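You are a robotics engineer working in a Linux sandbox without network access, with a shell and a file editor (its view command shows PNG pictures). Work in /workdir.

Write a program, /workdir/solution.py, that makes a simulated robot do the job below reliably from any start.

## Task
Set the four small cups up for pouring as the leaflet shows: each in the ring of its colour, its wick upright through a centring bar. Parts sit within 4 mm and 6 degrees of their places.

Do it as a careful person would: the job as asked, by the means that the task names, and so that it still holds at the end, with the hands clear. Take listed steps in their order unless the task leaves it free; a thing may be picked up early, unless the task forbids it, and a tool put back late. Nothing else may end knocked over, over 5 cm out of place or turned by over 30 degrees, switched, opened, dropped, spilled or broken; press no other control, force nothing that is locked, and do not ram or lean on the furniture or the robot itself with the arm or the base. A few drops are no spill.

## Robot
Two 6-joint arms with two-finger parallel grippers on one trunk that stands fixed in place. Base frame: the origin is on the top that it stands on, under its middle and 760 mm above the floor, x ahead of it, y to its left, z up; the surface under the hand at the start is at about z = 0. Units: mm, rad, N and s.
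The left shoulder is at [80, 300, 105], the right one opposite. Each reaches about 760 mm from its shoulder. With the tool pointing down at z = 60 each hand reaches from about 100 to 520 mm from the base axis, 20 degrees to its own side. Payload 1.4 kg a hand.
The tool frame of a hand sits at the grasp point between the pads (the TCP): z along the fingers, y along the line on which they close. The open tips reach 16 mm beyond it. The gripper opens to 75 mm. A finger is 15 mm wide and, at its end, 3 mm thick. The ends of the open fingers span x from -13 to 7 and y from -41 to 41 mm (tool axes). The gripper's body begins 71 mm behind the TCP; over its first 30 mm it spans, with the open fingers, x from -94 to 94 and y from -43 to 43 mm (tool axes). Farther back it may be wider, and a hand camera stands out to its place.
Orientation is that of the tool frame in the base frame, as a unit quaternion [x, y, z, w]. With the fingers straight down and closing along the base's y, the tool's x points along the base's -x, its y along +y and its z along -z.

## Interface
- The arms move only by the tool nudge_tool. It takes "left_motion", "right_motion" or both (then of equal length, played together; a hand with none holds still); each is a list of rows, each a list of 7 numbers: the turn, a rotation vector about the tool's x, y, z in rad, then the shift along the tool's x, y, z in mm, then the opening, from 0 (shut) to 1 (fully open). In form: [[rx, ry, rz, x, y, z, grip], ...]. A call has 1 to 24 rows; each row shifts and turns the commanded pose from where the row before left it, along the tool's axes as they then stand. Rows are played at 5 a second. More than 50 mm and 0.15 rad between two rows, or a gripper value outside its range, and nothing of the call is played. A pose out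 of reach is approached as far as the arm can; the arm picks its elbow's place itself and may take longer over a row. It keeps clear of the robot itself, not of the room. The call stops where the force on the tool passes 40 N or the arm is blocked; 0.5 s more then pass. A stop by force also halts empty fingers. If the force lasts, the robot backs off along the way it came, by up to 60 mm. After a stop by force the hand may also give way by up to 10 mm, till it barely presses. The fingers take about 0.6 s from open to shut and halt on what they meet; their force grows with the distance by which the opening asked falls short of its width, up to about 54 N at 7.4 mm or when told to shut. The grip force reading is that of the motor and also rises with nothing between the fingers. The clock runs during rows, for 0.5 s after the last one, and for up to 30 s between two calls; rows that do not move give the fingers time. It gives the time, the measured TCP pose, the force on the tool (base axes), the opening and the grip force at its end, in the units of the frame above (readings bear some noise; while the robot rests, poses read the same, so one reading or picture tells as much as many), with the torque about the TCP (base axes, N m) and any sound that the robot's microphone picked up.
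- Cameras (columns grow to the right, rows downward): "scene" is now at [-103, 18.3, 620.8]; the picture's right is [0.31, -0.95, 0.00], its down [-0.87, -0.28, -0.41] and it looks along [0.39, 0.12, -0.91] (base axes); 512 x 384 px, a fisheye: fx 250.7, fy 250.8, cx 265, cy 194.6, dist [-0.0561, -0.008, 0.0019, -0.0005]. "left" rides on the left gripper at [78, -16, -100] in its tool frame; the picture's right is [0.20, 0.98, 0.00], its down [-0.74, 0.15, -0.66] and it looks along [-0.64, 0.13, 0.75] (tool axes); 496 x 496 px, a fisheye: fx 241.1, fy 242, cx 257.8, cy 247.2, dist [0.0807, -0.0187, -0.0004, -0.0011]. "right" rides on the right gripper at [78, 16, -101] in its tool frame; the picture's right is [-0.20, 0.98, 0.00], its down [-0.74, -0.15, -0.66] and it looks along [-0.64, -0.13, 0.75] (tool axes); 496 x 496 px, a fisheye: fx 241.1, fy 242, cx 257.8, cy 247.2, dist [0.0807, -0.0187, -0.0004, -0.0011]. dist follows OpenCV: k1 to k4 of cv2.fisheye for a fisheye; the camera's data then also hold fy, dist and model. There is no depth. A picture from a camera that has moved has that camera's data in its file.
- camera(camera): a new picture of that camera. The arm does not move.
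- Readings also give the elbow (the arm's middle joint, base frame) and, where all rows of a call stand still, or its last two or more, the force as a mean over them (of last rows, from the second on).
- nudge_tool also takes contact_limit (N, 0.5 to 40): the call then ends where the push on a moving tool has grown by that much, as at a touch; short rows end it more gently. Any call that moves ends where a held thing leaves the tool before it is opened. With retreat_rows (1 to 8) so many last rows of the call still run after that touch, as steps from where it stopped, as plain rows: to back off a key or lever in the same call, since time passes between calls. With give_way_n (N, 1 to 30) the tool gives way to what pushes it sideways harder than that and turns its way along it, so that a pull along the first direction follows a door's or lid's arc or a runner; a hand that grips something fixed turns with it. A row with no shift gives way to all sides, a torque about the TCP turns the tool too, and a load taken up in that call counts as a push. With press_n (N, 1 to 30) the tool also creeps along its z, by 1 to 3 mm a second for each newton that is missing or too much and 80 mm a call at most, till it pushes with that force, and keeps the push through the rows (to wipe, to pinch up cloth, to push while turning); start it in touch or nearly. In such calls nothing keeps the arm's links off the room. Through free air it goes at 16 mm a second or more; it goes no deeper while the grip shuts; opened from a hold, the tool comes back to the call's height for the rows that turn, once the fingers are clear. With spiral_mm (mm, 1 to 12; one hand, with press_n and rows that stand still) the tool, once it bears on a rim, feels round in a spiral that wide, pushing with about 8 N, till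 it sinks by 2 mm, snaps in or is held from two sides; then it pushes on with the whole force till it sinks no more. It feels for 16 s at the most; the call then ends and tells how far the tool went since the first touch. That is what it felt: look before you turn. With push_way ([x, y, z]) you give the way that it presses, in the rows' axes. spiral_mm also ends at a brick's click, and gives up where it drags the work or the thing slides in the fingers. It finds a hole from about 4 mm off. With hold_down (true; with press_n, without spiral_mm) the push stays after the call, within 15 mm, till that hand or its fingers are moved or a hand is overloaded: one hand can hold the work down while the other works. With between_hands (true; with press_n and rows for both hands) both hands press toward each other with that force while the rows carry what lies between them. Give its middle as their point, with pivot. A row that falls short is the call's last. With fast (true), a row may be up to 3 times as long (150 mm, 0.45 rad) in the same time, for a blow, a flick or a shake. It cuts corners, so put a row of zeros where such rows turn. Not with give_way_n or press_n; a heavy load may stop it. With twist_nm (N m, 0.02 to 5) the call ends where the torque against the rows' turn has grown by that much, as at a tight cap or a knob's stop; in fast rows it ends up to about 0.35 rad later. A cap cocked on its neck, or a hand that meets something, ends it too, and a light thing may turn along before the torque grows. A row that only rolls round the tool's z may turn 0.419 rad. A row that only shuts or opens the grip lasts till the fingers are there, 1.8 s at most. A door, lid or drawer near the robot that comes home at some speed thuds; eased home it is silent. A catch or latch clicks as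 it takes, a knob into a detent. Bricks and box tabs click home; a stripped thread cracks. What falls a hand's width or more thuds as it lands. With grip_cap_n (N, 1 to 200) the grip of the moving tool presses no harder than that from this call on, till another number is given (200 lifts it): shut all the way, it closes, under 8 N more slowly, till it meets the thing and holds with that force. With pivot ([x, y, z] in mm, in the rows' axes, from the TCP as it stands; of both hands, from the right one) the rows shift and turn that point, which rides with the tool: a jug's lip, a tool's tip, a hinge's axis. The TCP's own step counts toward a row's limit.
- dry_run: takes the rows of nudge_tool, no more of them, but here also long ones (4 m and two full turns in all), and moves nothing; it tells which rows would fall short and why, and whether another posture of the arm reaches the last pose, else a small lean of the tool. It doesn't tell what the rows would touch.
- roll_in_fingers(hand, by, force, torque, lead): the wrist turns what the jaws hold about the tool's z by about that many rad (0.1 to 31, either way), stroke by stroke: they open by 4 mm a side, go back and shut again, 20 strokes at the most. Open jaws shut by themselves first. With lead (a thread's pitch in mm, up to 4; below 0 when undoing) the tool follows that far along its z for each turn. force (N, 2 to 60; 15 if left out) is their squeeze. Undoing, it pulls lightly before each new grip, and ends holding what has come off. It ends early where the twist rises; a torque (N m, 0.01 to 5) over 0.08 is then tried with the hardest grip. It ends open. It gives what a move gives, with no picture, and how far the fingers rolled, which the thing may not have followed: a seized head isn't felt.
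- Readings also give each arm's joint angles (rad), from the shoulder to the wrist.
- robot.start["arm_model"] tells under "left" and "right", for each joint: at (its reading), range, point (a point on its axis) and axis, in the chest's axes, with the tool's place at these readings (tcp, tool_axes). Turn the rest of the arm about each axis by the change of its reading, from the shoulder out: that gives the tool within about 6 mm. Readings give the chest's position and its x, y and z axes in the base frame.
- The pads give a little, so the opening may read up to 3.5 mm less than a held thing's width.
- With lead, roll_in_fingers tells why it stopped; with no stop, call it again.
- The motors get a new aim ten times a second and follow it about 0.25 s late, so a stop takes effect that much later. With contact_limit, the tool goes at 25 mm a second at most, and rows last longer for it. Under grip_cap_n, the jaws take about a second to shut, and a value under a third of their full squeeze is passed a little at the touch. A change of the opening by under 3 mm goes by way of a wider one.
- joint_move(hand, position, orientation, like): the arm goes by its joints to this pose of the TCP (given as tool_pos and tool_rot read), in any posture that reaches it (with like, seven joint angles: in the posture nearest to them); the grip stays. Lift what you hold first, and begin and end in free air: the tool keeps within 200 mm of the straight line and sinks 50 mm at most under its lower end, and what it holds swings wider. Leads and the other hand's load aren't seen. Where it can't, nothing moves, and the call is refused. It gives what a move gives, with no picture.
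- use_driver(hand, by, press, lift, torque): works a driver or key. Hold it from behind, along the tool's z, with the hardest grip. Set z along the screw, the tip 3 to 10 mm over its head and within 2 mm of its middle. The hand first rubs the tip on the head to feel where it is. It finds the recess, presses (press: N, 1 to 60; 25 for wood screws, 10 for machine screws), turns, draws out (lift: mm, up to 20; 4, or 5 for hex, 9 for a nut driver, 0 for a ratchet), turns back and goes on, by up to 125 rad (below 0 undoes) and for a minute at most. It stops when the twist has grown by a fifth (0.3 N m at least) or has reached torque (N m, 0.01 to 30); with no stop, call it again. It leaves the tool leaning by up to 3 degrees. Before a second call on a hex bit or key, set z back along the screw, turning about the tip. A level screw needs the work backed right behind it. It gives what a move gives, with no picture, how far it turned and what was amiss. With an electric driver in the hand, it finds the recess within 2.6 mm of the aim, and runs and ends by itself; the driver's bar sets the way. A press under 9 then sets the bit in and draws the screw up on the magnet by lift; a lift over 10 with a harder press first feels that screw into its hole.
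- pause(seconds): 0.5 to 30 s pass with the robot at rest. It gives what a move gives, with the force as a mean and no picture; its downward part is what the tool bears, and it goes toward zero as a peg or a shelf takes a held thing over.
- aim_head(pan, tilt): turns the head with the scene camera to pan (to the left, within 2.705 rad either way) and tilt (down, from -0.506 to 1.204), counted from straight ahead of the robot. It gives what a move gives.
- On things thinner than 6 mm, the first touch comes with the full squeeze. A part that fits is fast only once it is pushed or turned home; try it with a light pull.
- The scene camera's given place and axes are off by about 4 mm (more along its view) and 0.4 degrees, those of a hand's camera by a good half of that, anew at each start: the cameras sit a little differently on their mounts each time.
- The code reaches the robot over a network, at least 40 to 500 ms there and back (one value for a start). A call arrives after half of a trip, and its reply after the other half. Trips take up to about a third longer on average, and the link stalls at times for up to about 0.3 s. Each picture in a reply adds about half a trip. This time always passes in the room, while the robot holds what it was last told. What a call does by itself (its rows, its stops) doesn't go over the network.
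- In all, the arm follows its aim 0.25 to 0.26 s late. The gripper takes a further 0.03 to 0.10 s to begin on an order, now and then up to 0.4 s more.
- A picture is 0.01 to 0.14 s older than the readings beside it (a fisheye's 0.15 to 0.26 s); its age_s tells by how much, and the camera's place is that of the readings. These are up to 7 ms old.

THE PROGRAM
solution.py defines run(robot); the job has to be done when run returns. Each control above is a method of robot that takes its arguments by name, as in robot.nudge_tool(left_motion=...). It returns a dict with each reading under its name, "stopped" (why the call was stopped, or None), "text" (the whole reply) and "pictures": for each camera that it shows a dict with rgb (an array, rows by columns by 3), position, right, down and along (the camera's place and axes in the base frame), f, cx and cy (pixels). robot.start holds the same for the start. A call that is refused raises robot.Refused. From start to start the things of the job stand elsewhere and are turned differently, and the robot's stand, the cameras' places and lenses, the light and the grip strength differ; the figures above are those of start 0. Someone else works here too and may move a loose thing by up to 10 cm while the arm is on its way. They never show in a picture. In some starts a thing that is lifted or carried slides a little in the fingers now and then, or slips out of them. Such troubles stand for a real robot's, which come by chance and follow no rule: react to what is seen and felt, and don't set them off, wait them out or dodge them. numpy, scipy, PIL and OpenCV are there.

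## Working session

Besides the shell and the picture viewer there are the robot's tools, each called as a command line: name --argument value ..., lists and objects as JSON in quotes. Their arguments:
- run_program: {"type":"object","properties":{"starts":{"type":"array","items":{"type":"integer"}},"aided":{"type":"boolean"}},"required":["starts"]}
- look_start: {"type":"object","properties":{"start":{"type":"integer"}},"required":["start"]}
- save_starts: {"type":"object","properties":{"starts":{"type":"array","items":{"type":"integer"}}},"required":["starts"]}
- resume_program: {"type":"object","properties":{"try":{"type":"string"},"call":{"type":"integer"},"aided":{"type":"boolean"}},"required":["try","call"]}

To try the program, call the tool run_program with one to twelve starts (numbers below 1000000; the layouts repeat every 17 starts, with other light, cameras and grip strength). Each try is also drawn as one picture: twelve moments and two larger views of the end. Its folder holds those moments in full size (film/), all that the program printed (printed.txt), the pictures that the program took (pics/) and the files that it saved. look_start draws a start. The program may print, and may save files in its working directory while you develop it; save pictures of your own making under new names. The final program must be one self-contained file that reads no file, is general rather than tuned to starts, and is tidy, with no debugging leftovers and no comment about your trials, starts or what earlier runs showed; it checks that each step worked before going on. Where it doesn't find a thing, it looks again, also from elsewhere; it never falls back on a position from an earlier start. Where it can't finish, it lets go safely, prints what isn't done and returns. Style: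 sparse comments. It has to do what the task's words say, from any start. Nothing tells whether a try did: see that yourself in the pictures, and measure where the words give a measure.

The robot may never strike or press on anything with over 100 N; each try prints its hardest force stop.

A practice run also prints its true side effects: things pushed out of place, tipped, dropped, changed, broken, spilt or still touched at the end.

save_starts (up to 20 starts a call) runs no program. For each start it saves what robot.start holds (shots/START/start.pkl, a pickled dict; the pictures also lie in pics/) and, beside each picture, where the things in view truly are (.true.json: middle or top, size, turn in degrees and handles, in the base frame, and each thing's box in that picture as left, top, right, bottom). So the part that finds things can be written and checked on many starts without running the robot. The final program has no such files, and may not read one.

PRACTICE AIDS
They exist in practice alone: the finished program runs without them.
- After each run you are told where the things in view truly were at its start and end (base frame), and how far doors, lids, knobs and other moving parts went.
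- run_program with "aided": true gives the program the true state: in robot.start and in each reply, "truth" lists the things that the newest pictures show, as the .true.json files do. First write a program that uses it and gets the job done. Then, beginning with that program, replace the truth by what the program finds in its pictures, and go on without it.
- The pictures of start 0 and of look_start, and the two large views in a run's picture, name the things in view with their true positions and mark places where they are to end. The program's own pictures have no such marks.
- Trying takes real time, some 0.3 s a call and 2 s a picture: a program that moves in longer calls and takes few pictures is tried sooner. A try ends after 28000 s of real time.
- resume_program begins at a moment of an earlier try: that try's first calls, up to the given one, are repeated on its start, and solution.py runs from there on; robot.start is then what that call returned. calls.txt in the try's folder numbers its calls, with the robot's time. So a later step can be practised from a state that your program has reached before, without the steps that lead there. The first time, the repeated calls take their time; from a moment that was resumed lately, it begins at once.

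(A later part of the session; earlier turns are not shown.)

```bash
cd /workdir; cat src/d_arm.py src/g_plan.py
```

```text
# ---------------------------------------------------------------- arms

class Setback(Exception):
    """A step did not work; the job goes on from what the cameras show."""


class Arm:
    """An arm whose readings are corrected by a calibration and whose commands run ahead of its friction."""

    def __init__(self, robot, hand):
        self.robot, self.hand = robot, hand
        self.chain = Chain(robot.start, hand)
        self.mount = MOUNTS[hand]
        self.errors = np.array([np.zeros(6), np.zeros(6), GIVE])
        self.gains = np.array([-np.ones(6), np.ones(6)])
        self.opening = FULL
        self.read(robot.start)
        self.command = self.reading
        self.home = self.chain.inverse(tool_pose(self.chain.base + [20, 250 * SIDE[hand], 215], 85 * SIDE[hand], 20))
        self.other, self.adrift, self.caution = None, False, CAUTION

    def read(self, reply):
        self.reading = np.array(reply[self.hand + "_joint angles"])[JOINTS]
        self.width = reply[self.hand + "_width"]

    def load(self, q):
        T, points, axes = self.chain.links(q)
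        return dot(np.cross(apply(T, [-30, 0, -110])[..., None, :] - points, -Z), axes) / 400

    def bend(self, q, errors=None):
        """True joint angles minus the motors' ones: an offset and a sag under the hand's weight."""
        offset, sag, _ = self.errors if errors is None else errors
        return offset + sag * self.load(q)

    def motors_for(self, q):
        return q - self.bend(q - self.bend(q))

    @property
    def motors(self):
        return self.reading + self.errors[2] * (self.command - self.reading)

    @property
    def joints(self):
        return self.motors + self.bend(self.motors)

    @property
    def tool(self):
        return self.chain.forward(self.joints)

    @property
    def holds(self):
        return self.width > self.opening + 0.7

    def clearance(self, q):
        """How far the hand and wrist stay from the rest of the robot, with the other arm at home."""
        T, points, _ = self.chain.links(q)
        hand = apply(T, BALLS[:, :3] * [1, SIDE[self.hand], 1])
        balls, radii = np.concatenate([hand, points[..., 3:5, :]], -2), np.r_[BALLS[:, 3], 52, 52]
        rods = MAST + [(*self.other.chain.links(self.other.home - self.other.errors[0])[1][1:3], 56)]
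        rods += [(arm.chain.base + [0, 73, 35], arm.chain.base + [0, -73, 35], 41) for arm in (self, self.other)]
        own = gap(hand, points[..., 1:2, :], points[..., 2:3, :]) - BALLS[:, 3] - 45
        return np.min([own.min(-1)] + [(gap(balls, a, b) - radii - radius).min(-1) for a, b, radius in rods], 0)

    def solve(self, T):
        """Joint angles for tool poses, and their margin to the limits, a stretched elbow and the robot itself."""
        q = self.chain.inverse(T)
        motors = q - self.errors[0]
        margin = np.array(np.min([self.chain.margin(motors) - 0.04, self.chain.margin(q), np.nan_to_num(q[..., 2]) - 0.42], 0))
        some = margin > -0.1
        if some.any():
            margin[some] = np.minimum(margin[some], (self.clearance(motors[some]) - self.caution) / 100)
        return q, margin

    def dare(self):
        """For lack of a way, lets the hand come a little nearer to the rest of the robot."""
        self.caution = max(self.caution - 4, 2)

    def outline(self, q):
        """Convex parts that cover the whole arm."""
        T, points, _ = self.chain.links(q)
        points[0] = self.chain.base
        ball = 52 * unit(box((-1, -1, -1), (1, 1, 1), 1))
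        links = [np.vstack([a + ball, b + ball]) for a, b in zip(points, points[1:])]
        return links + [apply(T, P) for P in hand_parts(self.hand, self.width)]

    def play(self, rows, **options):
        for first in range(0, len(rows), 24):
            try:
                reply = self.robot.nudge_tool(**{self.hand + "_motion": rows[first:first + 24]}, **options)
            except self.robot.Refused as refusal:
                self.adrift = True
                raise Setback(refusal)
            self.read(reply)
            if reply["stopped"]:
                self.command, self.adrift = self.reading, True
                raise Setback(f"the {self.hand} arm stopped: {reply['stopped']}")
            if "out of reach" in reply["text"]:
                self.command, self.adrift, self.caution = self.reading, True, min(self.caution + 3, 19)
                raise Setback(f"the {self.hand} arm fell short")

    def anchor(self):
        """A stop of either arm leaves the commanded pose unknown; a move to where the hand is settles it."""
        self.command, T = self.reading, self.chain.forward(self.reading)
        with suppress(self.robot.Refused):
            self.read(self.robot.joint_move(hand=self.hand, position=T[:3, 3].tolist(), like=np.insert(self.reading, 2, 0).tolist(),
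                                            orientation=Rotation.from_matrix(T[:3, :3]).as_quat().tolist()))
            self.adrift = False

    def grip(self, *openings, **options):
        self.opening = openings[-1]
        self.play([[0] * 6 + [float(opening / FULL)] for opening in openings], **options)

    def release(self, opening):
        """Opens by small steps at first, so that nothing springs away."""
        self.grip(*np.minimum(self.width + np.array([3.5, 7, 10.5, 15, FULL, FULL]), max(opening, self.width)))

    def spaced(self, path, step):
        """Joint angles along a path, about step mm apart and closer at its ends."""
        T = self.chain.forward(path)
        lengths = np.maximum(np.linalg.norm(np.diff(T[:, :3, 3], axis=0), axis=1),
                             330 * np.abs(np.diff(path, axis=0)).max(1))
        way = np.r_[0, np.cumsum(lengths + 1e-6)]
        t = np.linspace(0, 1, int(np.ceil(way[-1] / step)) + 1)
        t = 0.4 * t + 0.6 * t * t * (3 - 2 * t)
        return np.stack([np.interp(t * way[-1], way, column) for column in path.T], 1)

    def move(self, *legs, opening=None):
        """Follows legs, each true joint angles and a step in mm a row, slowing between them."""
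        if self.adrift:
            self.anchor()
        legs = [leg for leg in legs if len(leg[0])] or [(self.joints, 10)]
        at, lead, commands = self.motors, self.command - self.motors, [self.command]
        for path, step in legs:
            aims = self.spaced(np.vstack([at, self.motors_for(np.atleast_2d(path))]), step)
            moving = np.ptp(aims, axis=0) > 0.0012
            friction = LEAD[0] + LEAD[1] * np.abs(self.load(aims))
            lead = np.clip(lead, *0.6 * self.gains * friction[0])
            for i, way in enumerate(np.diff(aims, axis=0) * moving):
                lead = np.select([way < 0, way > 0], self.gains * friction[i + 1], lead)
                commands += [at + np.clip(lead, *0.8 * self.gains * friction[0])] * (i == 0) + [aims[i + 1] + lead]
            at = aims[-1]
        self.opening = self.opening if opening is None else opening
        self.command = commands[-1]
        self.play(self.rows(commands + commands[-1:]))
        felt = np.clip((self.command - self.motors) / friction[-1], -1.9, 1.9)
        self.gains += 0.55 * (felt - self.gains) * [way < 0, way > 0]

    def rows(self, commands):
        rows = []
        for a, b in zip(commands, commands[1:]):
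            for parts in range(1, 9):
                T = self.chain.forward(np.linspace(a, b, parts + 1))
                D = inv(T[:-1]) @ T[1:]
                steps = np.c_[rotvec(D), D[:, :3, 3], np.full(parts, self.opening / FULL)]
                if np.linalg.norm(steps[:, :3], axis=1).max() < 0.147 and np.linalg.norm(steps[:, 3:6], axis=1).max() < 49:
                    break
            rows += steps.tolist()
        return rows

    def line(self, target):
        """Joint angles on the straight way to a tool pose."""
        T = self.tool
        t = np.linspace(0, 1, 7)[1:, None]
        way = pose(t * rotvec(target @ inv(T))) @ pose(rotvec(T))
        way[:, :3, 3] = T[:3, 3] + t * (target - T)[:3, 3]
        q, margin = self.solve(way)
        if margin.min() < -0.04:
            raise Setback(f"out of the {self.hand} arm's reach")
        return q

    def miss(self, target, point):
        return apply(self.tool, point) - apply(target, point)

    def aim(self, target, point, tolerance):
        """Small moves until a point of the tool is where the target pose puts it, or rests just above that."""
        for count in range(6):
            if count == 2:
                target = shift(np.clip(self.miss(target, point)[2], 0, 4) * Z) @ target
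            if np.linalg.norm(self.miss(target, point) * [1, 1, 0.6]) < tolerance + 0.1 * count:
                return
            self.move((self.line(target), 8))

    def rise(self, T, heights, way=Z, point=np.zeros(3), aside=0):
        """Joint angles above a tool pose, as far as the arm reaches; where it must, the tool leans out about a point."""
        leans = np.arange(0, 56, 1.5)
        side = np.cross(unit((T[:3, 3] - self.chain.base) * [1, 1, 0]), Z)
        q, margin = self.solve(shift(heights[:, None] * way + aside)[:, None] @ about(apply(T, point), turn(side, leans)) @ T)
        path, lean = [], 0
        for options, fits in zip(q, margin > np.minimum(heights / 600 - 0.02, 0.05)[:, None]):
            if not fits[lean:lean + 8].any():
                break
            lean += np.argmax(fits[lean:])
            path.append(options[lean])
        return np.reshape(path, (-1, 6))

    def ascent(self, T, heights, point=np.zeros(3)):
        """Like rise, but slanting away from the arm's base where the hand would else come too near the arm."""
        out = unit((T[:3, 3] - self.chain.base) * [1, 1, 0])
        paths = [self.rise(T, heights, Z, point, slope * np.maximum(heights - 20, 0)[:, None] * out) for slope in (0, 0.3, 0.6)]
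        return max(paths, key=lambda path: min(len(path), np.sum(T[2, 3] + heights < 200)))

    def look(self):
        view = View(self.robot.camera(camera=self.hand)["pictures"][self.hand], self.tool @ self.mount)
        return view, view.without([apply(self.tool, P) for P in hand_parts(self.hand, self.width)[:4]], 3)


def whitening(fit, eye):
    """Weighs a pose's error, taken in its own frame, by the spread of its fit and the sway of the camera."""
    axes = np.kron(np.eye(2), fit.T[:3, :3])
    sway = 0.0025 * np.vstack([np.cross(np.eye(3), fit.T[:3, 3] - eye).T, np.eye(3)])
    spread = 2 * inv(fit.information) + sway @ sway.T + np.diag([0.3] * 3 + [0] * 3)
    return np.linalg.cholesky(inv(axes.T @ spread @ axes)).T


def calibrate(arms, shots, jig):
    """Fits both arms' errors and the jig's pose to pictures of the jig.

    shots holds for each arm: readings, commands, and the jig's fit in the camera's frame with its whitening.
    """
    spread = np.r_[[0.04] * 6, 0.001, 0.015, 0.015, 0.035, 0.015, 0.005, 0.1, [0.04] * 3, 0.08, 0.08, [0.005] * 3, [0.6] * 3]

    def unpack(x):
        fitted = []
        for arm, v in zip(arms, x[3:].reshape(len(arms), -1) * spread):
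            fitted.append((arm.errors + v[:18].reshape(3, 6), about(12 * Z, pose(v[18:21], v[21:])) @ arm.mount))
        return shift([6 * x[0], 6 * x[1], 0]) @ jig @ turn(Z, 2 * x[2]), fitted

    def residuals(x):
        T, fitted = unpack(x)
        parts = [x]
        for arm, (errors, mount), own in zip(arms, fitted, shots):
            reading, command, seen, whiten = map(np.array, zip(*own))
            q = reading + errors[2] * (command - reading)
            miss = inv(T) @ arm.chain.forward(q + arm.bend(q, errors)) @ mount @ seen
            parts.append((whiten @ np.c_[miss[:, :3, 3], rotvec(miss)][..., None]).ravel())
        return np.concatenate(parts)

    result = least_squares(residuals, np.zeros(3 + len(arms) * len(spread)), loss="soft_l1", f_scale=3)
    jig, fitted = unpack(result.x)
    for arm, (errors, mount) in zip(arms, fitted):
        arm.errors, arm.mount = errors, mount
    return jig
# ---------------------------------------------------------------- planning

Plan = namedtuple("Plan", "cost arm tool outcome final")
STAY_PRICE = 3.0


def apart(A, B):
    """How far two poses differ, in mm at the hand's size."""
    return np.linalg.norm((A - B)[..., :3, :] * [60, 60, 60, 1], axis=(-1, -2))


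class Planner:
    """Chooses arms and grasps that take a thing to its place, if need be by way of stays on the boards."""

    def __init__(self, world, arms, thing, ring):
        self.world, self.arms, self.thing, self.ring = world, arms, thing, ring
        self.stays = self.floor = None

    def room(self, arm, ring=None):
        besides = self.thing, *[other for other in self.world.seated(ring) if ring and isinstance(self.thing, Bar)]
        return room_for(arm, self.world, besides)

    def rate(self, arm, poses, grasps, releasing, ring=None, lax=False):
        """Tool poses and their costs by pose, turn and grasp. Lax allows for a grip that is not quite as planned."""
        tools = (poses[:, None] @ self.thing.turns)[:, :, None] @ grasps
        hover = 16 if lax else min(self.thing.hover, 45) if ring else 30
        opening, slant = (self.thing.parting, 60 + 4 * lax) if releasing else (self.thing.opening, 21)
        return tools, self.room(arm, ring).rate(arm, shift(4 * lax * Z) @ tools, opening, hover, slant)

    def finishing(self, arm, grasps):
        if self.ring is None:
            return np.full(len(grasps), np.inf)
        return self.rate(arm, self.world.place(self.thing, self.ring)[None], grasps, True, self.ring)[1].min((0, 1))

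    def work_out_stays(self):
        """Poses to let go at, the resting poses they lead to, the cost from there on, and that of getting there."""
        thing, settle = self.thing, self.world.settler(self.thing)
        room, self.floor = self.room(self.arms[0]), self.world.floor
        spots = np.vstack([apply(board.T, grid([-52, 0, 52], [-81, -27, 27, 81], [0])) for board in self.world.boards])
        own = [thing.centre for board in self.world.boards if (abs(apply(inv(board.T), thing.centre)[:2]) < BOARD_HALF - 40).all()]
        berth = grid(*[np.linspace(-thing.berth, thing.berth, 7)] * 2, [0])
        spots = [spot for spot in (*spots, *own) if (lookup(room.far, spot + berth) < room.low).all()]
        if not spots:
            raise Setback("no room on the boards")
        poses = shift(spots)[:, None, None] @ np.array(thing.stays) @ shift(-thing.middle)
        releases, outcomes = np.swapaxes(settle(poses.reshape(-1, 2, 4, 4)), 0, 1)
        releases[:, 2, 3] += 5 * (angle(releases[:, :3, 2], outcomes[:, :3, 2]) > 1)
        leave, take = (np.array([self.rate(arm, T, thing.grasps, releasing)[1].min(1) for arm in self.arms])
                       for T, releasing in ((releases, True), (outcomes, False)))
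        onward = np.array([self.finishing(arm, thing.grasps) for arm in self.arms])
        for _ in range(3):
            values = STAY_PRICE + (take + thing.prices + (onward[:, None] if self.ring else 0)).min((0, 2))
            onward = np.minimum(onward, (leave + values[:, None]).min(1))
        self.stays = releases, outcomes, values, onward

    def pick(self, like=None):
        """The best grasp of the thing as it lies, with a liking for that of an earlier plan and none for failed ones."""
        thing, plans = self.thing, []
        T = thing.squared(thing.T)
        grounding = shift(np.clip((self.world.settler(thing)(T) - T)[2, 3], -10, 10) * Z)
        for (k, arm), (skew, price) in product(enumerate(self.arms), thing.skews):
            tools, costs = self.rate(arm, (grounding @ T)[None], thing.grasps @ skew, False)
            tools = inv(grounding) @ tools
            costs = costs + thing.prices + price + (self.stays[3][k] if self.stays else self.finishing(arm, thing.grasps))
            for tried in thing.tries:
                costs += 2 * ramp(-apart(tools, tried), -40, -10)
            if like:
                costs += (arm is not like.arm) + np.minimum(np.linalg.norm(tools[..., :3, :3] - like.tool[:3, :3], axis=(-1, -2)) * 2, 1)
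            best = np.unravel_index(np.argmin(costs), costs.shape)
            plans.append(Plan(costs[best], arm, tools[best], tools[best] @ inv(thing.grasps[best[2]]), False))
        plan = min(plans, key=lambda plan: plan.cost)
        if plan.cost > STAY_PRICE + 2 and not self.stays:
            self.work_out_stays()
            return self.pick(like)
        return plan

    def put(self, arm, seat, like=None):
        """The best tool pose to let go at, for a thing that sits in the fingers at seat."""
        options = [(self.world.place(self.thing, self.ring)[None],) * 2 + (np.zeros(1), self.ring)] if self.ring else []
        if self.stays:
            releases, outcomes = shift((self.world.floor - self.floor) * Z) @ np.array(self.stays[:2])
            far, *snags = (np.linalg.norm(outcomes[:, :2, 3] - at[:2], axis=1) for at in (arm.tool[:3, 3], *self.world.shunned))
            values = self.stays[2] + far / 400 + 5 * (np.array([far + 70, *snags]) < 70).any(0)
            options.append((releases, outcomes, values, None))
            # What has turned in the fingers may have to be let go of on an edge.
            for tip in (-25, 22, 44):
                tipped = self.world.settler(self.thing)(releases @ about(self.thing.middle, turn(Y, tip)))
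                options.append((shift(5 * Z) @ tipped, outcomes, values + 4 + abs(tip) / 10, None))
        plan = Plan(np.inf, arm, None, None, False)
        for releases, outcomes, values, ring in options:
            tools, costs = self.rate(arm, releases, inv(seat)[None], True, ring, lax=True)
            costs = costs + values[:, None, None]
            if like:
                costs += np.minimum(np.linalg.norm((tools - like.tool)[..., :3, :] * [2, 2, 2, 0.02], axis=(-1, -2)), 1.5)
            best = np.unravel_index(np.argmin(costs), costs.shape)
            if costs[best] < plan.cost:
                plan = Plan(costs[best], arm, tools[best], outcomes[best[0]], bool(ring))
        if plan.cost > STAY_PRICE + 2 and not self.stays:
            self.work_out_stays()
            return self.put(arm, seat, like)
        return plan


def room_for(arm, world, besides=()):
    """The room as one arm finds it: the things, the mast, both arms' bases and the other arm."""
    parts = [thing.outline for thing in world.known(*besides)] + arm.other.outline(arm.other.home)
    parts += [circle(16) * 28 + 110 * Z, circle(16) * 50 + 14 * Z]
    for base in world.bases:
        parts += [base + circle(16) * 38 + [8, 0, 140], base + box((-38, -102, 0), (38, 102, 8), 300)]
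    return Room(parts, world.floor, world.clutter)
```

```bash
cd /workdir; cat src/f_world.py
```

```text
# ---------------------------------------------------------------- what is where

AHEAD = np.array([250.0, 0, 0])


class World:
    """The things of the job, where they were last seen, and the search for them in pictures."""

    def __init__(self, bases):
        self.rng = np.random.default_rng(0)
        self.bases = np.array(bases)
        self.jig, self.boards = Jig(), []
        self.cups, self.wicks, self.bars = [Cup(c) for c in RINGS], [Wick() for _ in RINGS], [Bar() for _ in RINGS]
        self.stages = self.cups, self.wicks, self.bars
        self.loose = self.cups + self.wicks + self.bars
        self.clutter = self.depth = np.zeros(CELLS, np.float32)
        self.held, self.shunned = None, []
        # The table's height as the hand last saw it; the arms' remaining errors make it vary from place to place.
        self.floor = 0.0

    def known(self, *besides):
        return [thing for thing in (self.jig, *self.boards, *self.loose)
                if thing.T is not None and thing is not self.held and thing not in besides]

    def seated(self, ring):
        return [thing for thing in self.loose if thing.ring == ring]

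    def place(self, thing, ring):
        return self.jig.T @ shift(self.jig.rings[ring] + thing.place)

    def off_place(self, thing, ring):
        return np.linalg.norm(thing.centre - apply(self.place(thing, ring), thing.middle))

    def on_jig(self, thing):
        return (np.abs(apply(inv(self.jig.T), thing.centre)[:2]) < JIG_HALF).all()

    def in_cup(self, thing):
        return thing in self.wicks and any(cup.ring and self.off_place(thing, cup.ring) < CUP_MOUTH for cup in self.cups)

    def move_jig(self, T):
        for thing in self.known(self.jig, *self.boards):
            if self.on_jig(thing):
                thing.T = T @ inv(self.jig.T) @ thing.T
        self.jig.T = T

    def map_clutter(self, view):
        self.clutter = clutter_in(view, self.known())
        self.depth = CELL * cv2.distanceTransform(np.uint8(self.clutter > 0), cv2.DIST_L2, 3)

    def settler(self, thing):
        """A function that lowers or lifts poses of a thing until it touches what is below."""
        parts = []
        if thing in self.loose:
            parts = [apply(slab.T, slab.hull * [0.97, 0.97, 1]) for slab in (*self.boards, self.jig)]
            parts += [apply(self.jig.T, at + circle(16) * (POCKET_R + 2) - POCKET * Z) for at in self.jig.rings.values()]
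            for cup in self.cups:
                if cup.ring and cup is not thing:
                    parts += [cup.outline, apply(cup.T, circle(16) * (CUP_MOUTH - 4) + CUP_FLOOR * Z)]
        ground = raster(parts, self.floor)

        def settle(T):
            P = apply(T, thing.hull)
            return shift((lookup(ground, P) - P[..., 2]).max(-1)[..., None] * Z) @ T
        return settle

    def toward(self, thing, view):
        """A view without what stands between the camera and a thing."""
        far = np.linalg.norm(thing.centre - view.eye) if thing in self.loose else np.inf
        others = [other for other in self.known(thing) if other.sure and other.outline[:, 2].max() > thing.outline[:, 2].min() + 3]
        around = [other for other in others if np.linalg.norm((other.centre - thing.centre)[:2]) < 20 and far < np.inf]
        view = view.without([other.outline for other in others
                             if other not in around and np.linalg.norm(other.centre - view.eye) < far])
        view.holes = [(apply(self.jig.T, at), POCKET_R + 1) for at in self.jig.rings.values()] * (thing in self.cups)
        if thing in self.wicks:
            view = view.without([apply(other.T, P) for other in around if other in self.cups for P in Cup.bead], 1)
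            view.holes = [(apply(other.T, CUP_H * Z), CUP_MOUTH - 1) for other in around if other in self.cups]
            view.holes += [(apply(other.T, BAR_H * Z), 5) for other in around if other in self.bars]
        if thing in self.cups:
            view = view.without([other.outline for other in around if other in self.bars])
        return view

    def refine(self, thing, views, T):
        """The edge fit of a resting thing; where that is middling, also of the poses that look much the same."""
        fit = self.fit_resting(thing, views, T)
        others = [self.fit_resting(thing, views, fit.T @ R) for R in thing.lookalikes if 0.3 < fit.support < 0.66]
        return max([fit, *others], key=lambda each: each.support + 0.06 * (each is fit))

    def fit_resting(self, thing, views, T):
        """An edge fit, tried again level if it is nearly so."""
        fit = fit_one(thing, views, T, np.array([8, 8, 2.5, 4, 4, 6]))
        ups = thing.rests[:, 2, :3] if isinstance(thing, Bar) else thing.rests[:1, 2, :3]
        up = ups[np.argmin(angle(ups, fit.T[2, :3]))]
        tilt = angle(up, fit.T[2, :3])
        if tilt > (24 if isinstance(thing, Bar) else 14):
            return fit
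        level = about(apply(fit.T, thing.middle), align(spin(fit.T, up), Z)) @ fit.T
        drop, ray = (self.settler(thing)(level) - level)[2, 3], level[:3, 3] - views[-1].eye
        settled = shift(ray * drop / ray[2]) @ level
        if isinstance(thing, Wick) and abs(drop) < 16:
            return fit_one(thing, views, settled, np.array([6, 6, 0.3, 1.2, 1.2, 5]), reaches=(4, 3, 2, 2))
        for T in [settled] * bool(abs(drop) < 5) + [level]:
            other = fit_one(thing, views, T, np.array([6, 6, 1.5, 0.5, 0.5, 5]), reaches=(4, 3, 2, 2))
            if other.support > fit.support - (0.08 if tilt < 4.5 else 0.05):
                return other
        return other if tilt < 4.5 else fit

    def plausible(self, P):
        """Whether loose things can be at these points: within reach, and neither on the robot nor deep in clutter."""
        reach = np.linalg.norm(P[..., None, :] - self.bases, axis=-1).min(-1)
        return (reach < 580) & (reach > 55) & (np.linalg.norm(P[..., :2], axis=-1) > 55) & (lookup(self.depth, P) < 60)

    def chances(self, thing, P):
        """How likely a thing is at points: near where it was last seen, or on the board for its kind."""
        board = self.boards[0 if thing in self.cups else -1].centre if self.boards else AHEAD
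        last = board if thing.T is None else thing.centre
        return sum(share * np.exp(-np.linalg.norm(P - at, axis=-1) / 100) for share, at in ((1, last), (0.2, board)))

    def candidates(self, thing, view, near, radius):
        """Distinct poses at which a thing may lie, with their scores, best first."""
        settle = self.settler(thing)
        T = propose(thing, view, near, radius, self.rng, settle, 12000)
        if thing in self.loose:
            T = T[self.plausible(apply(T, thing.middle))]
        if not len(T):
            return []
        T, scores = climb(thing, [view], T, thing.spread, self.rng, settle)
        centres, found = apply(T, thing.middle), []
        for i in range(len(T)):
            if all(np.linalg.norm(centres[i] - centres[j]) > 12 or T[i, :3, 2] @ T[j, :3, 2] < 0.9 for j in found):
                found.append(i)
        return [(T[i], scores[i]) for i in found]

    def search(self, thing, view, near, radius, leeway=0.0):
        """Looks for a loose thing round a point, leaving out those that are accounted for."""
        others = [other for other in self.known(thing) if other.sure or other is self.jig and not thing.tries]
        view = view.without([other.outline for other in others
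                             if type(other) is type(thing) or not (other.ring or other in self.wicks)])
        view.holes = [(apply(cup.T, CUP_H * Z), CUP_MOUTH - 3) for cup in self.cups if cup.ring and thing in self.wicks]
        guesses = self.candidates(thing, view, near, radius)
        if thing.T is not None:
            guesses.append((thing.T, thing.score(view, thing.T[None])[0]))
        guesses = [(T, score) for T, score in guesses if score > thing.least_score * (1 - 2 * leeway)]
        best, thing.sure = -leeway, False
        for T, score in sorted(guesses, key=lambda guess: thing.doubt(view, guess[0]) - guess[1])[:6]:
            fit = self.refine(thing, [view], T)
            merit = fit.support + 0.6 * score - thing.doubt(view, fit.T) - thing.least_merit
            if (merit > best and fit.support > thing.least_support + 0.04 and fit.seen > 0.5
                    and self.plausible(apply(fit.T, thing.middle))):
                best, thing.T, thing.sure, thing.vague = merit, fit.T, True, merit < 0.1
        return thing.sure

    def nudged(self, thing, views, T):
        """The best coarse pose of a thing that lies as at T, up to a finger's width away."""
        x = self.rng.normal(size=(1500, 6)) * [7, 7, 2, 0.5, 0.5, 3]
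        x[::3, 3:5] *= 30 if self.on_jig(thing) else 1
        tries = about(T[:3, 3], pose(np.radians(x[:, 3:]), x[:, :3])) @ T
        return climb(thing, views, tries, np.array([2, 2, 0.5, 1, 1, 2]), self.rng, keep=10, rounds=5)[0][0]

    def track(self, thing, *views, leeway=0.0, guesses=()):
        """Updates a thing that lies about where it was, or is guessed to be; says whether it does."""
        views, guesses = [self.toward(thing, view) for view in views], [*guesses, thing.T]
        fits = [self.refine(thing, views, T) for T in (*guesses, self.nudged(thing, views, guesses[0]))]
        fit = max(fits, key=lambda fit: fit.support + 0.04 * (fit is fits[0]))
        good = fit.support > thing.least_support - leeway and fit.seen > 0.45
        if good:
            thing.T = fit.T
        return good

    def level(self, view, point):
        """Takes the table's height at a point from the nearest board."""
        for board in sorted(self.boards, key=lambda board: np.linalg.norm(board.centre - point))[:1]:
            fit = fit_one(board, [self.toward(board, view)], board.T, np.array([8, 8, 3, 1, 1, 2]),
                          reaches=(16, 12, 8, 6, 4, 3, 2, 2))
            if fit.support > 0.45 and fit.seen > 0.2:
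                height = apply(fit.T, np.clip(apply(inv(fit.T), point), -200, 200) * [1, 1, 0])[2]
                self.floor = np.clip(height - BOARD_TOP, -12, 12)
                board.T = shift(fit.T[:3, 3]) @ turn(Z, heading(fit.T[:3, 0]))
        for board in self.boards:
            board.T[2, 3] = self.floor + BOARD_TOP

    def track_jig(self, view):
        """Fits the jig with the cups that sit in it, and searches for it if it has been moved."""
        def attempt(T):
            sights = [(self.jig, np.eye(4), self.toward(self.jig, view))]
            sights += [(cup, inv(self.jig.T) @ self.place(cup, cup.ring), self.toward(cup, view)) for cup in self.cups if cup.ring]
            fit = fit_edges(sights, T, np.array([3, 3, 1.5, 0.4, 0.4, 1]))
            return fit.T if fit.support > 0.4 and fit.seen > 0.1 else None

        before = self.jig.T
        T = attempt(before)
        if T is None:
            for guess, _ in self.candidates(self.jig, view, before[:3, 3], 160)[:2]:
                self.move_jig(guess)
                T = attempt(guess) if T is None else T
        self.move_jig(before if T is None else T)
        return T is not None

    def shows(self, view, thing):
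        upper = thing.outline[thing.outline[:, 2] >= thing.centre[2]]
        return np.linalg.norm(thing.centre - view.eye) < 350 and self.toward(thing, view).probe("pale", upper)[1].mean() > 0.5

    def judge(self, thing, ring, views):
        """Whether views show a thing in its place in a ring, and a bar with the wick through it."""
        views = [view for view in views if self.shows(view, thing)][-thing.sides - 1:]
        if len(views) < thing.sides:
            return False
        guesses = [self.place(thing, ring)] if self.off_place(thing, ring) > 3 else []
        thing.sure = self.track(thing, *views, leeway=0.07, guesses=guesses)
        miss = inv(self.place(thing, ring)) @ thing.T
        turned = thing in self.bars and abs(miss[1, 0]) > np.sin(np.radians(4.5))
        placed = thing.sure and self.off_place(thing, ring) < (5 if thing in self.cups else 3.2) and angle(miss[:3, 2], Z) < 4.5
        thing.ring = ring if placed and not turned else None
        if not thing.ring or thing not in self.bars:
            return bool(thing.ring)
        wick = min(self.wicks, key=lambda wick: self.off_place(wick, ring))
        T = shift((thing.centre - wick.centre) * [1, 1, 0]) @ wick.T
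        stub = fit_one(Stub(), [self.toward(wick, view) for view in views], T, np.ones(6), reaches=(3, 2, 2))
        wick.ring = ring if stub.support > 0.35 else None
        return bool(wick.ring)

    def refresh(self, view, *besides):
        """Updates the things off the jig that a view shows from close by."""
        for thing in self.known(*besides):
            if (thing.sure and not self.on_jig(thing) and np.linalg.norm(thing.centre - view.eye) < 350
                    and view.probe("pale", thing.outline)[1].mean() > 0.3):
                self.track(thing, view)
```

```bash
cd /workdir; sed -n 1,260p src/h_job.py
```

```text
# ---------------------------------------------------------------- the job

HIGH, CRUISE = 50, 110
MOST_STEPS, MOST_SETBACKS = 70, 30


class Job:
    def __init__(self, robot):
        self.robot = robot
        self.arms = left, right = [Arm(robot, hand) for hand in HANDS]
        left.other, right.other = right, left
        self.world = World([arm.chain.base for arm in self.arms])
        self.head_error = np.eye(4)
        self.busy = right
        self.planner = self.seat = self.taken = None
        self.snags = self.setbacks = 0
        self.doubted = set()

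    # ------------------------------------------------------------ moving

    @property
    def pivot(self):
        """The point about which the tool may lean; a wick's tab must not swing into its cup's wall."""
        return self.seat[:3, 3] if self.world.held in self.world.wicks else np.zeros(3)

    def travel(self, arm, target, height=0, opening=None):
        """Takes the hand up, across and down to a height above a tool pose, as low as is safe."""
        if arm is not self.busy:
            self.park()
            self.busy, arm.adrift = arm, True
        held = self.world.held
        down = arm.ascent(target, np.r_[np.linspace(0, height, 6), height + np.arange(10, 240, 10)], self.pivot)
        if not len(down):
            raise Setback(f"out of the {arm.hand} arm's reach")
        down = down[min(5, len(down) - 1):]
        now, goal = arm.tool, arm.chain.forward(down[0])
        if apart(shift((now - goal)[2, 3] * Z) @ goal, now) < 25:
            return arm.move((arm.line(goal), 18), opening=opening)
        up = np.vstack([arm.joints, arm.ascent(now, np.arange(10, 240, 10), self.pivot)])
        room = room_for(arm, self.world)
        points = np.vstack(hand_parts(arm.hand, opening or arm.width))[::2]
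        if held:
            points = np.vstack([points, apply(self.seat, held.hull)])
        t, levels = np.linspace(0, 1, 25)[:, None], np.arange(min(now[2, 3], goal[2, 3], 280), 290, 10)

        def route(level, tuck, bow):
            i, j = (int(np.clip((level - T[2, 3]) / 10, 0, len(q) - 1)) for T, q in ((now, up), (goal, down)))
            across = up[i] + t * (down[j] - up[i])
            across += np.sin(np.pi * t) * (tuck * (arm.home - across) * (np.arange(6) > 0) + bow)
            T = arm.chain.forward(across)
            P = apply(T, points)
            lack = (np.maximum(lookup(room.far, P) + 16, 0 if held else CRUISE) - P[..., 2]).max()
            clash = (lookup(room.near, P) - P[..., 2]).max() > 0 or arm.solve(T[2:-2])[1].min() < -0.06
            detour = (i + j) / 10 + 2 * tuck + 3 * np.linalg.norm(bow)
            return clash, detour + 0.3 * np.clip(lack, 0, 60) + 100 * room.intrusion(P).mean(), i, j, across

        routes = [route(level, tuck, np.zeros(6)) for level in levels for tuck in (0, 0.4, 0.8)]
        if all(clash or cost > 12 for clash, cost, *_ in routes):
            rng = self.world.rng
            routes += [route(rng.choice(levels), rng.random(), bow) for bow in rng.normal(size=(150, 6)) * 0.35]
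        clash, _, i, j, across = min(routes, key=lambda route: route[:2])
        if clash:
            arm.dare()
            raise Setback(f"no free way for the {arm.hand} arm")
        arm.move((up[1:i + 1], 25), (across, 30 if held else 42), (down[:j][::-1], 22), opening=opening)

    def visit(self, arm, q):
        """Takes a hand toward a viewpoint; if it does not get there, it can still look from where it is."""
        with suppress(Setback):
            self.travel(arm, arm.chain.forward(q), opening=FULL)

    def park(self):
        home = self.busy.chain.forward(self.busy.home)
        if apart(self.busy.tool, home) > 40:
            self.travel(self.busy, home, opening=FULL)

    def withdraw(self, arm, height, more=0):
        """Draws the hand off what is between the fingers, then lifts it some more."""
        T = arm.tool
        off = arm.rise(T, np.linspace(0, height, 7)[1:], way_up(T), self.pivot)
        if len(off):
            further = arm.ascent(arm.chain.forward(off[-1]), np.arange(10, more + 1, 10)) if more else []
            arm.move((off, 11), (further, 22))

    def approach(self, plan, lift, look, replan, opening=None):
        """Hovers high and then low over a planned pose, planning anew after each look, until the plan is steady."""
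        height = HIGH
        for count in range(7):
            if plan.cost == np.inf:
                break
            self.travel(plan.arm, plan.tool, lift(plan) + height, opening)
            look(plan)
            before, plan = plan, replan(plan)
            change = apart(plan.tool, before.tool) if plan.cost < np.inf and plan.arm is before.arm else np.inf
            if change < max(8, 3 * count + 3) and not height:
                return plan
            height = 0 if change < 25 else HIGH
        raise Setback("the hand finds no way in")

    # ------------------------------------------------------------ looking

    def overview(self):
        picture = self.robot.camera(camera="scene")["pictures"]["scene"]
        T = from_axes([picture[axis] for axis in ("right", "down", "along")], picture["position"])
        return View(picture, self.head_error @ T).without([P for arm in self.arms for P in arm.outline(arm.joints)])

    def viewpoints(self, arm, targets, farthest, past=(55, 0, 16), slant=55):
        """Joint angles of safe poses from which the hand's camera sees the targets, past a point of the tool."""
        rng, count = self.world.rng, len(targets)
        yaw, pitch, roll = rng.uniform([-70, -5, -60], [70, 60, 60], (count, 3)).T
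        sight = arm.mount[:3, 3] + rng.uniform(210, farthest, (count, 1)) * unit(past - arm.mount[:3, 3])
        tools = tool_pose(targets, heading(targets - arm.chain.base) + yaw, pitch, roll) @ shift(-sight)
        q, margin = arm.solve(tools)
        q, tools = q[margin > 0.1], tools[margin > 0.1]
        room, P = room_for(arm, self.world), apply(tools, np.vstack(hand_parts(arm.hand, FULL))[::2])
        safe = (P[..., 2] > np.maximum(lookup(room.far, P) + 30, CRUISE + 15)).all(1) & (room.intrusion(P) == 0)
        safe &= angle(spin(tools, sight[0] - arm.mount[:3, 3]), -Z) < slant
        return q[safe & (np.linalg.norm((tools[:, :3, 3] - arm.chain.base)[:, :2], axis=1) > 190)]

    def survey(self):
        """Finds the jig, the boards, the cups and the clutter from above."""
        world = self.world
        for arm in self.arms:
            for _ in range(3):
                with suppress(Setback):
                    arm.move((arm.ascent(arm.tool, np.linspace(10, 90, 9)), 20), (arm.home, 42))
                    break
        for pan, tilt in ((0, 1.0), (0.35, 1.15), (-0.35, 0.9)):
            self.robot.aim_head(pan=pan, tilt=tilt)
            view = self.overview()
            for T, score in world.candidates(world.jig, view, AHEAD, 450)[:1]:
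                if score > 0.3:
                    world.jig.T = fit_one(world.jig, [view], T, np.array([8, 8, 0.5, 0.2, 0.2, 4])).T
            if world.jig.T is not None:
                break
        else:
            raise Setback("the jig is nowhere to be seen")
        for board in (Board(), Board()):
            rest = view.without([thing.outline for thing in world.known()])
            for T, score in world.candidates(board, rest, AHEAD, 520)[:1]:
                board.T = fit_one(board, [rest], T, np.array([8, 8, 0.01, 0.01, 0.01, 3])).T
                world.boards += [board] * bool(score > 0.25)
        world.map_clutter(view)
        for cup in world.cups:
            world.search(cup, view, AHEAD, 700)
        world.boards.sort(key=lambda board: sum(np.linalg.norm(board.centre - cup.centre) for cup in world.cups if cup.sure))
        world.map_clutter(view)
        return view

    def calibrate(self):
        """Shows the jig to each hand's camera in unlike postures, and from that corrects the arms' readings."""
        world, shots = self.world, []
        for arm in self.arms:
            options = self.viewpoints(arm, np.tile(world.jig.centre, (2500, 1)), 400)
            if not len(options):
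                raise Setback(f"the {arm.hand} hand has no view of the jig")
            chosen = [options[np.argmin(np.abs(options - np.median(options, 0)).sum(1))]]
            views, shots = [], shots + [[]]
            while len(shots[-1]) < 7 and len(views) < 12:
                self.visit(arm, chosen[-1])
                whole, view = arm.look()
                views.append(whole.seen_from(MOUNTS[arm.hand]))
                x = world.rng.normal(size=(3000, 6)) * [22, 22, 10, 2, 2, 4]
                T = about(world.jig.centre, pose(np.radians(x[:, 3:]), x[:, :3])) @ world.jig.T
                T = climb(world.jig, [view], T, np.array([5, 5, 5, 2, 2, 2]), world.rng, keep=20)[0][0]
                fit = fit_one(world.jig, [view], T, np.array([30, 30, 30, 10, 10, 10]))
                if fit.support > 0.45 and fit.seen > 0.45:
                    shots[-1].append((arm.reading, arm.command, inv(view.T) @ fit.T, whitening(fit, view.eye)))
                unlike = np.linalg.norm((options[:, None] - chosen) * [1, 1.3, 1.3, 1.3, 1, 0.5], axis=-1)
                chosen.append(options[np.argmax(unlike.min(1))])
            if len(shots[-1]) < 3:
                raise Setback(f"the {arm.hand} hand's camera does not find the jig")
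            fit = fit_one(Fingers(), views, np.eye(4), np.array([2, 2, 2, 0.01, 0.01, 0.01]), reaches=(10, 10, 8, 6, 4, 3, 2, 2))
            if fit.support > 0.4:
                arm.mount = inv(fit.T) @ arm.mount
        self.head_error = calibrate(self.arms, shots, world.jig.T) @ inv(world.jig.T)
        for thing in world.known():
            thing.T = self.head_error @ thing.T

    def explore(self, wanted, looks=10):
        """Looks for things with the hands' cameras, each time where most is left to be seen."""
        world = self.world
        points = grid(np.arange(-20, 561, 40), np.arange(-680, 681, 40), [20])
        unseen = 1 - 0.9 * (lookup(world.clutter, points) > 100)
        leeway = 0.0
        for _ in range(looks):
            missing = [thing for thing in wanted if not thing.sure]
            if not missing:
                return
            interest = unseen * sum(world.chances(thing, points) for thing in missing)
            options = []
            for arm in self.arms:
                for q in self.viewpoints(arm, world.rng.choice(points, 700, p=interest / interest.sum()), 320):
                    c = apply(inv(arm.chain.forward(q)), points) - arm.mount[:3, 3]
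                    sight = (ramp(-np.linalg.norm(c, axis=1), -480, -270) * (np.abs(c[:, 1]) < 0.9 * c[:, 2])
                             * (np.abs(c[:, 0] + 0.17 * c[:, 2]) < 0.3 * c[:, 2]))
                    options.append((sight @ interest * (1 if arm is self.busy else 0.8), arm, q, sight))
            _, arm, q, sight = max(options, key=lambda option: option[0])
            unseen = unseen * (1 - 0.9 * sight)
            self.visit(arm, q)
            view = self.busy.look()[1]
            world.level(view, view.on_level(view.middle, 0))
            world.refresh(view)
            absent = set()
            for thing in missing:
                if thing.seed not in absent and not world.search(thing, view, view.eye, 450, leeway):
                    absent.add(thing.seed)
            if absent & set(RINGS):
                view = self.overview()
                for cup in missing:
                    if cup.seed in absent & set(RINGS):
                        world.search(cup, view, AHEAD, 700)
            if not any(thing.sure for thing in missing):
                leeway = min(leeway + 0.05, 0.2)

    def go_round(self, thing, eyes):
        """Takes a hand to where its camera sees a thing on the jig freely, and from a new side."""
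        target, options = thing.centre * [1, 1, 0] + (thing.outline[:, 2].max() - 12) * Z, []
        for arm in self.arms:
            q = self.viewpoints(arm, np.tile(target, (2500, 1)), 300, (45 if thing.slant < 50 else 5, 0, 16), 70)
            ways = apply(arm.chain.forward(q), arm.mount[:3, 3]) - target
            P = target + unit(ways)[:, None] * np.arange(45, 200, 8)[:, None]
            costs = (np.abs(angle(ways, Z) - thing.slant) / 7 + np.linalg.norm(ways, axis=1) / 100 + 1.2 * (arm is not self.busy)
                     + 3 * (lookup(room_for(arm, self.world).near, P) > P[..., 2]).any(1))
            for age, eye in enumerate(eyes[::-1]):
                costs += 3 * 0.5 ** age * np.cos(np.radians(heading(ways) - heading(eye - target))) ** 2
            options += [(cost, arm, joints) for cost, joints in zip(costs, q)]
        if options:
            self.visit(*min(options, key=lambda option: option[0])[1:])

    def confirm(self, rings, here=True):
        """Looks from side after side until things are seen in their rings; says whether all are."""
        world, views, eyes = self.world, [], []
        for _ in range(2 + len(rings) * next(iter(rings)).sides):
            if eyes or not here:
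                self.go_round(next(iter(rings)), eyes)
            view, before = self.busy.look()[1], world.jig.T
            eyes.append(view.eye)
            if world.track_jig(view):
                views = [old.seen_from(world.jig.T @ inv(before) @ old.T) for old in views[-3:]] + [view]
                rings = {thing: ring for thing, ring in rings.items() if not world.judge(thing, ring, views)}
            if not rings:
                return True
        return False

    def find(self, thing, view):
        """Updates a thing from a close view, searching round about if it is not where it was."""
        world = self.world
        if world.on_jig(thing):
            world.track_jig(view)
        else:
            world.level(view, thing.centre)
        if world.in_cup(thing) or not thing.vague and world.track(thing, view):
            return
        if not world.search(thing, view, thing.centre, 140, 0.15):
            raise Setback(f"the {thing.name} is not where it was")

    def feel(self, arm, whole):
        """Updates how the held thing sits in the fingers; says whether the picture shows that plainly."""
        world, thing = self.world, self.world.held
```

```bash
cd /workdir; sed -n 260,490p src/h_job.py
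```

```text
        world, thing = self.world, self.world.held
        if not arm.holds:
            raise Setback(f"the {thing.name} has left the fingers")
        view = whole.seen_from(arm.mount).without(hand_parts(arm.hand, arm.width)[:4], 1)
        if thing in world.cups:
            view = view.narrowed(np.clip((arm.width + 3) / (2 * CUP_MOUTH), 0.7, 1))
        slack = np.array([2, 0.5, 2, 1.5, 3, 1.5])
        fits = [fit_one(thing, [view], T, slack, pivot=8 * Z) for T in (self.seat, *shift(thing.shifts) @ self.taken)]
        fit = max(fits, key=lambda fit: fit.support)
        if fit.support < thing.least_support + 0.15:
            x = world.rng.normal(size=(3000, 6)) * [6, 0.4, 6, 1.5, 22, 1.5]
            T = about(8 * Z, pose(np.radians(x[:, 3:]), x[:, :3])) @ self.taken
            T = [*climb(thing, [view], T, np.array([2, 0.1, 2, 0.5, 4, 0.5]), world.rng, keep=12, rounds=6)[0][::4]]
            for guess in turn(Y, np.arange(-48, 49, 12)) @ self.taken:
                T.append(fit_one(thing, [view], guess, slack * [3, 2, 3, 2, 3, 2], pivot=8 * Z, reaches=(24, 18, 13, 9)).T)
            fits = [fit_one(thing, [view], guess, slack, pivot=8 * Z) for guess in T]
            slid = max(fits, key=lambda fit: fit.support * (apply(fit.T, thing.hull)[:, 2].min() < 9))
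            if slid.support > max(fit.support + 0.15, thing.least_support):
                fit, self.taken = slid, slid.T
        if fit.support > 0.7 * thing.least_support:
            self.seat = fit.T
        return fit.support > 0.75 * thing.least_support

    # ------------------------------------------------------------ handling

    def fetch(self, planner, plan):
        """Takes a thing and lifts it."""
        world, thing = self.world, planner.thing

        def lift(plan):
            return max(thing.outline[:, 2].max() - plan.tool[2, 3] + 26, 28)

        def look(plan):
            view = plan.arm.look()[1]
            self.find(thing, view)
            world.refresh(view, thing)

        plan = self.approach(plan, lift, look, planner.pick, FULL)
        arm, way = plan.arm, way_up(plan.tool)
        over = arm.chain.forward(arm.rise(plan.tool, np.linspace(0, lift(plan), 6), way)[-1])
        arm.move((arm.line(over), 10), opening=thing.opening)
        arm.aim(over, 8 * Z, 1.5)
        arm.move((arm.rise(plan.tool, np.linspace(0, lift(plan), 6), way)[::-1], 9))
        arm.aim(plan.tool, 8 * Z, 1.3)
        if thing in world.bars and arm.miss(plan.tool, 8 * Z)[2] > 6:
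            thing.vague = True
            raise Setback("the fingers have come down on something")
        self.doubted |= {ring for ring in RINGS if world.off_place(thing, ring) < 50}
        thing.ring, thing.vague = None, False
        arm.grip(*[0] * 7, grip_cap_n=thing.force)
        if not arm.holds:
            arm.grip(thing.opening)
            thing.sure = False
            raise Setback(f"the fingers missed the {thing.name}")
        self.seat = self.taken = shift(-apply(inv(arm.tool) @ plan.tool, 8 * Z)[1] * Y) @ inv(arm.tool) @ plan.outcome
        width = np.ptp(apply(inv(plan.tool) @ plan.outcome, thing.hull)[:, 1])
        if thing in world.bars and abs(arm.width - width) > 1.5:
            # Held askew, by its edges: it goes to the nearest flat spot first.
            planner = Planner(world, self.arms, thing, None)
        world.held, self.planner, self.snags = thing, planner, 0
        self.withdraw(arm, lift(plan) if thing.outline[:, 2].min() < world.floor + BOARD_TOP + 6 else 30)

    def lower(self, plan, top, bottom, aside=0):
        """Aims the held thing from a height over its planned pose and takes it down; returns the tool's aim there."""
        arm, foot, heights = plan.arm, self.seat[:3, 3], np.linspace(bottom, top, 9)
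        path = arm.rise(plan.tool, heights, Z if plan.final else way_up(plan.tool), foot, aside * ramp(heights, 0, 16)[:, None])
        if not len(path):
            raise Setback(f"out of the {arm.hand} arm's reach")
        arm.aim(arm.chain.forward(path[-1]), foot, 1.0)
        arm.move((path[::-1], 7))
        target = arm.chain.forward(path[0])
        if np.linalg.norm(arm.miss(target, foot) * [1, 1, 0.6]) > 7:
            self.doubted |= {self.planner.ring} if plan.final else set()
            raise Setback(f"the {self.world.held.name} has met something on its way down")
        return target

    def deliver(self):
        """Takes the held thing to its ring or to a stay, lets go and checks how it ended."""
        world, arm, planner, thing = self.world, self.busy, self.planner, self.world.held

        def lift(plan):
            return thing.hover if plan.final else 28

        def look(plan):
            whole, view = arm.look()
            plain = self.feel(arm, whole)
            view = view.without([apply(arm.tool @ self.seat, thing.hull)], 3)
            if not plan.final:
                world.level(view, plan.outcome[:3, 3])
            elif not world.track_jig(view):
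                raise Setback("the jig is not where it was")
            world.refresh(view)
            return plain

        self.feel(arm, arm.look()[0])
        plan = self.approach(planner.put(arm, self.seat), lift, look, lambda like: planner.put(arm, self.seat, like))
        if plan.final and thing in world.bars:
            # A bar is threaded on the wick, looked at again just over the rim, and not shifted once it lies on that.
            wick = min(world.wicks, key=lambda wick: world.off_place(wick, planner.ring))
            self.lower(plan, thing.hover, 8, (apply(wick.T, WICK_H * Z) - plan.outcome[:3, 3]) * [1, 1, 0])
            plain, before, plan = look(plan), plan, planner.put(arm, self.seat, plan)
            if not (plain and plan.final and apart(plan.tool, before.tool) < 12):
                self.doubted.add(planner.ring)
                raise Setback("the bar has not slid onto the wick")
            self.lower(plan, 7, -1)
        else:
            if angle((plan.tool @ self.seat)[:3, 2], plan.outcome[:3, 2]) > 15:
                # What is to tip over has to stand on its edge before the fingers open.
                plan = plan._replace(tool=shift(-7 * Z) @ plan.tool)
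            arm.aim(self.lower(plan, lift(plan), 0), self.seat[:3, 3], 1.2)
        arm.release(thing.parting)
        thing.T, world.held = plan.outcome, None
        self.withdraw(arm, max(thing.outline[:, 2].max() - arm.tool[2, 3] + 26, 28), 30)
        arm.grip(FULL)
        for each in self.arms:
            each.caution = CAUTION
        if not plan.final:
            self.find(thing, arm.look()[1])
        elif not self.confirm({thing: planner.ring}):
            self.doubted.add(planner.ring)

    def recover(self):
        """Frees the busy hand after a setback. What it can't deliver it takes to a stay, or else sets down."""
        world, arm, thing = self.world, self.busy, self.world.held
        if thing:
            thing.T, self.snags = arm.tool @ self.seat, self.snags + 1
            world.shunned.append(thing.centre)
            if self.snags == 2 or self.planner.ring in self.doubted and world.seated(self.planner.ring):
                self.planner = Planner(world, self.arms, thing, None)
            if arm.holds and self.snags < 4:
                return self.withdraw(arm, 30) if thing.outline[:, 2].min() < 85 else None
            drop = shift((world.settler(thing)(thing.T) - thing.T)[2, 3] * Z)
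            if arm.holds and drop[2, 3] < -2:
                with suppress(Setback):
                    arm.move((arm.line(drop @ arm.tool), 8))
            thing.T, thing.sure, world.held = drop @ thing.T, False, None
            arm.release(thing.opening)
        self.withdraw(arm, 40)

    # ------------------------------------------------------------ order of work

    def next_moves(self):
        """The things to move next with their rings, best first; no ring means: out of the way."""
        world = self.world
        for k, stage in enumerate(world.stages):
            free = [thing for thing in stage if not thing.ring]
            rings = [ring for ring in RINGS if not any(thing.ring == ring for thing in stage)]
            if not rings:
                continue
            self.explore(free)
            free, moves = [thing for thing in free if thing.sure], []
            for ring in rings:
                at = apply(world.jig.T, world.jig.rings[ring])
                blocking = {thing for thing in world.known() if thing.sure and (
                    any(thing in later for later in world.stages[k + 1:]) if thing.ring == ring else
                    not thing.ring and np.linalg.norm((thing.outline - at)[:, :2], axis=1).min() < CUP_MOUTH)}
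                far = np.linalg.norm(at - np.mean([thing.centre for thing in free] or [at], 0))
                moves += [((len(thing.tries) // 3, not blocking, -far, np.linalg.norm(thing.centre - at)), thing, ring)
                          for thing in free if blocking <= {thing} and getattr(thing, "colour", ring) == ring]
                moves += [((len(thing.tries) // 3, 2, -thing.centre[2], 0), thing, None)
                          for thing in blocking & set(world.bars) or blocking]
            if not moves:
                raise Setback("not found: " + ", ".join(thing.name for thing in stage if not thing.sure))
            return [move[1:] for move in sorted(moves, key=lambda move: move[0])]
        return []

    def step(self):
        """Does the next move, or checks the finished work; says whether more is to be done."""
        world = self.world
        if not world.held:
            moves = self.next_moves()
            if not moves:
                return not self.confirm({thing: thing.ring for thing in world.bars + world.cups}, False)
            for thing, ring in moves:
                if ring and world.off_place(thing, ring) < 25:
                    if angle(thing.T[:3, 2], Z) < 30 and (self.confirm({thing: ring}, False) or not thing.sure):
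                        return True
                    ring = None if thing in world.bars else ring
                elif ring in self.doubted and world.seated(ring):
                    self.doubted.remove(ring)
                    self.confirm({other: ring for other in world.seated(ring)[::-1]}, False)
                    return True
                planner = Planner(world, self.arms, thing, ring)
                plan = planner.pick()
                if plan.cost < np.inf:
                    break
            else:
                moves[0][0].sure = False
                for arm in self.arms:
                    arm.dare()
                raise Setback("no way to take the " + moves[0][0].name)
            try:
                self.fetch(planner, plan)
            finally:
                thing.tries += (plan.tool,)
        self.deliver()
        return True

    def work(self):
        view = self.survey()
        self.calibrate()
        self.explore(self.world.loose)
        self.world.map_clutter(view.seen_from(self.head_error @ view.T))
        for count in range(MOST_STEPS + 4):
            if not self.world.held and (count >= MOST_STEPS or self.setbacks > MOST_SETBACKS):
                return
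            try:
                if not self.step():
                    return
            except Setback as setback:
                print(setback)
                self.setbacks += 1
                with suppress(Setback):
                    self.recover()

    def clear_hands(self):
        for _ in range(3):
            with suppress(Setback):
                return self.park()


def run(robot):
    job = Job(robot)
    try:
        job.work()
    except Setback as setback:
        print(setback)
    job.clear_hands()
    undone = [thing.name for thing in job.world.loose if not thing.ring]
    print("not in place: " + ", ".join(undone) if undone else "all cups, wicks and bars are in place")
```

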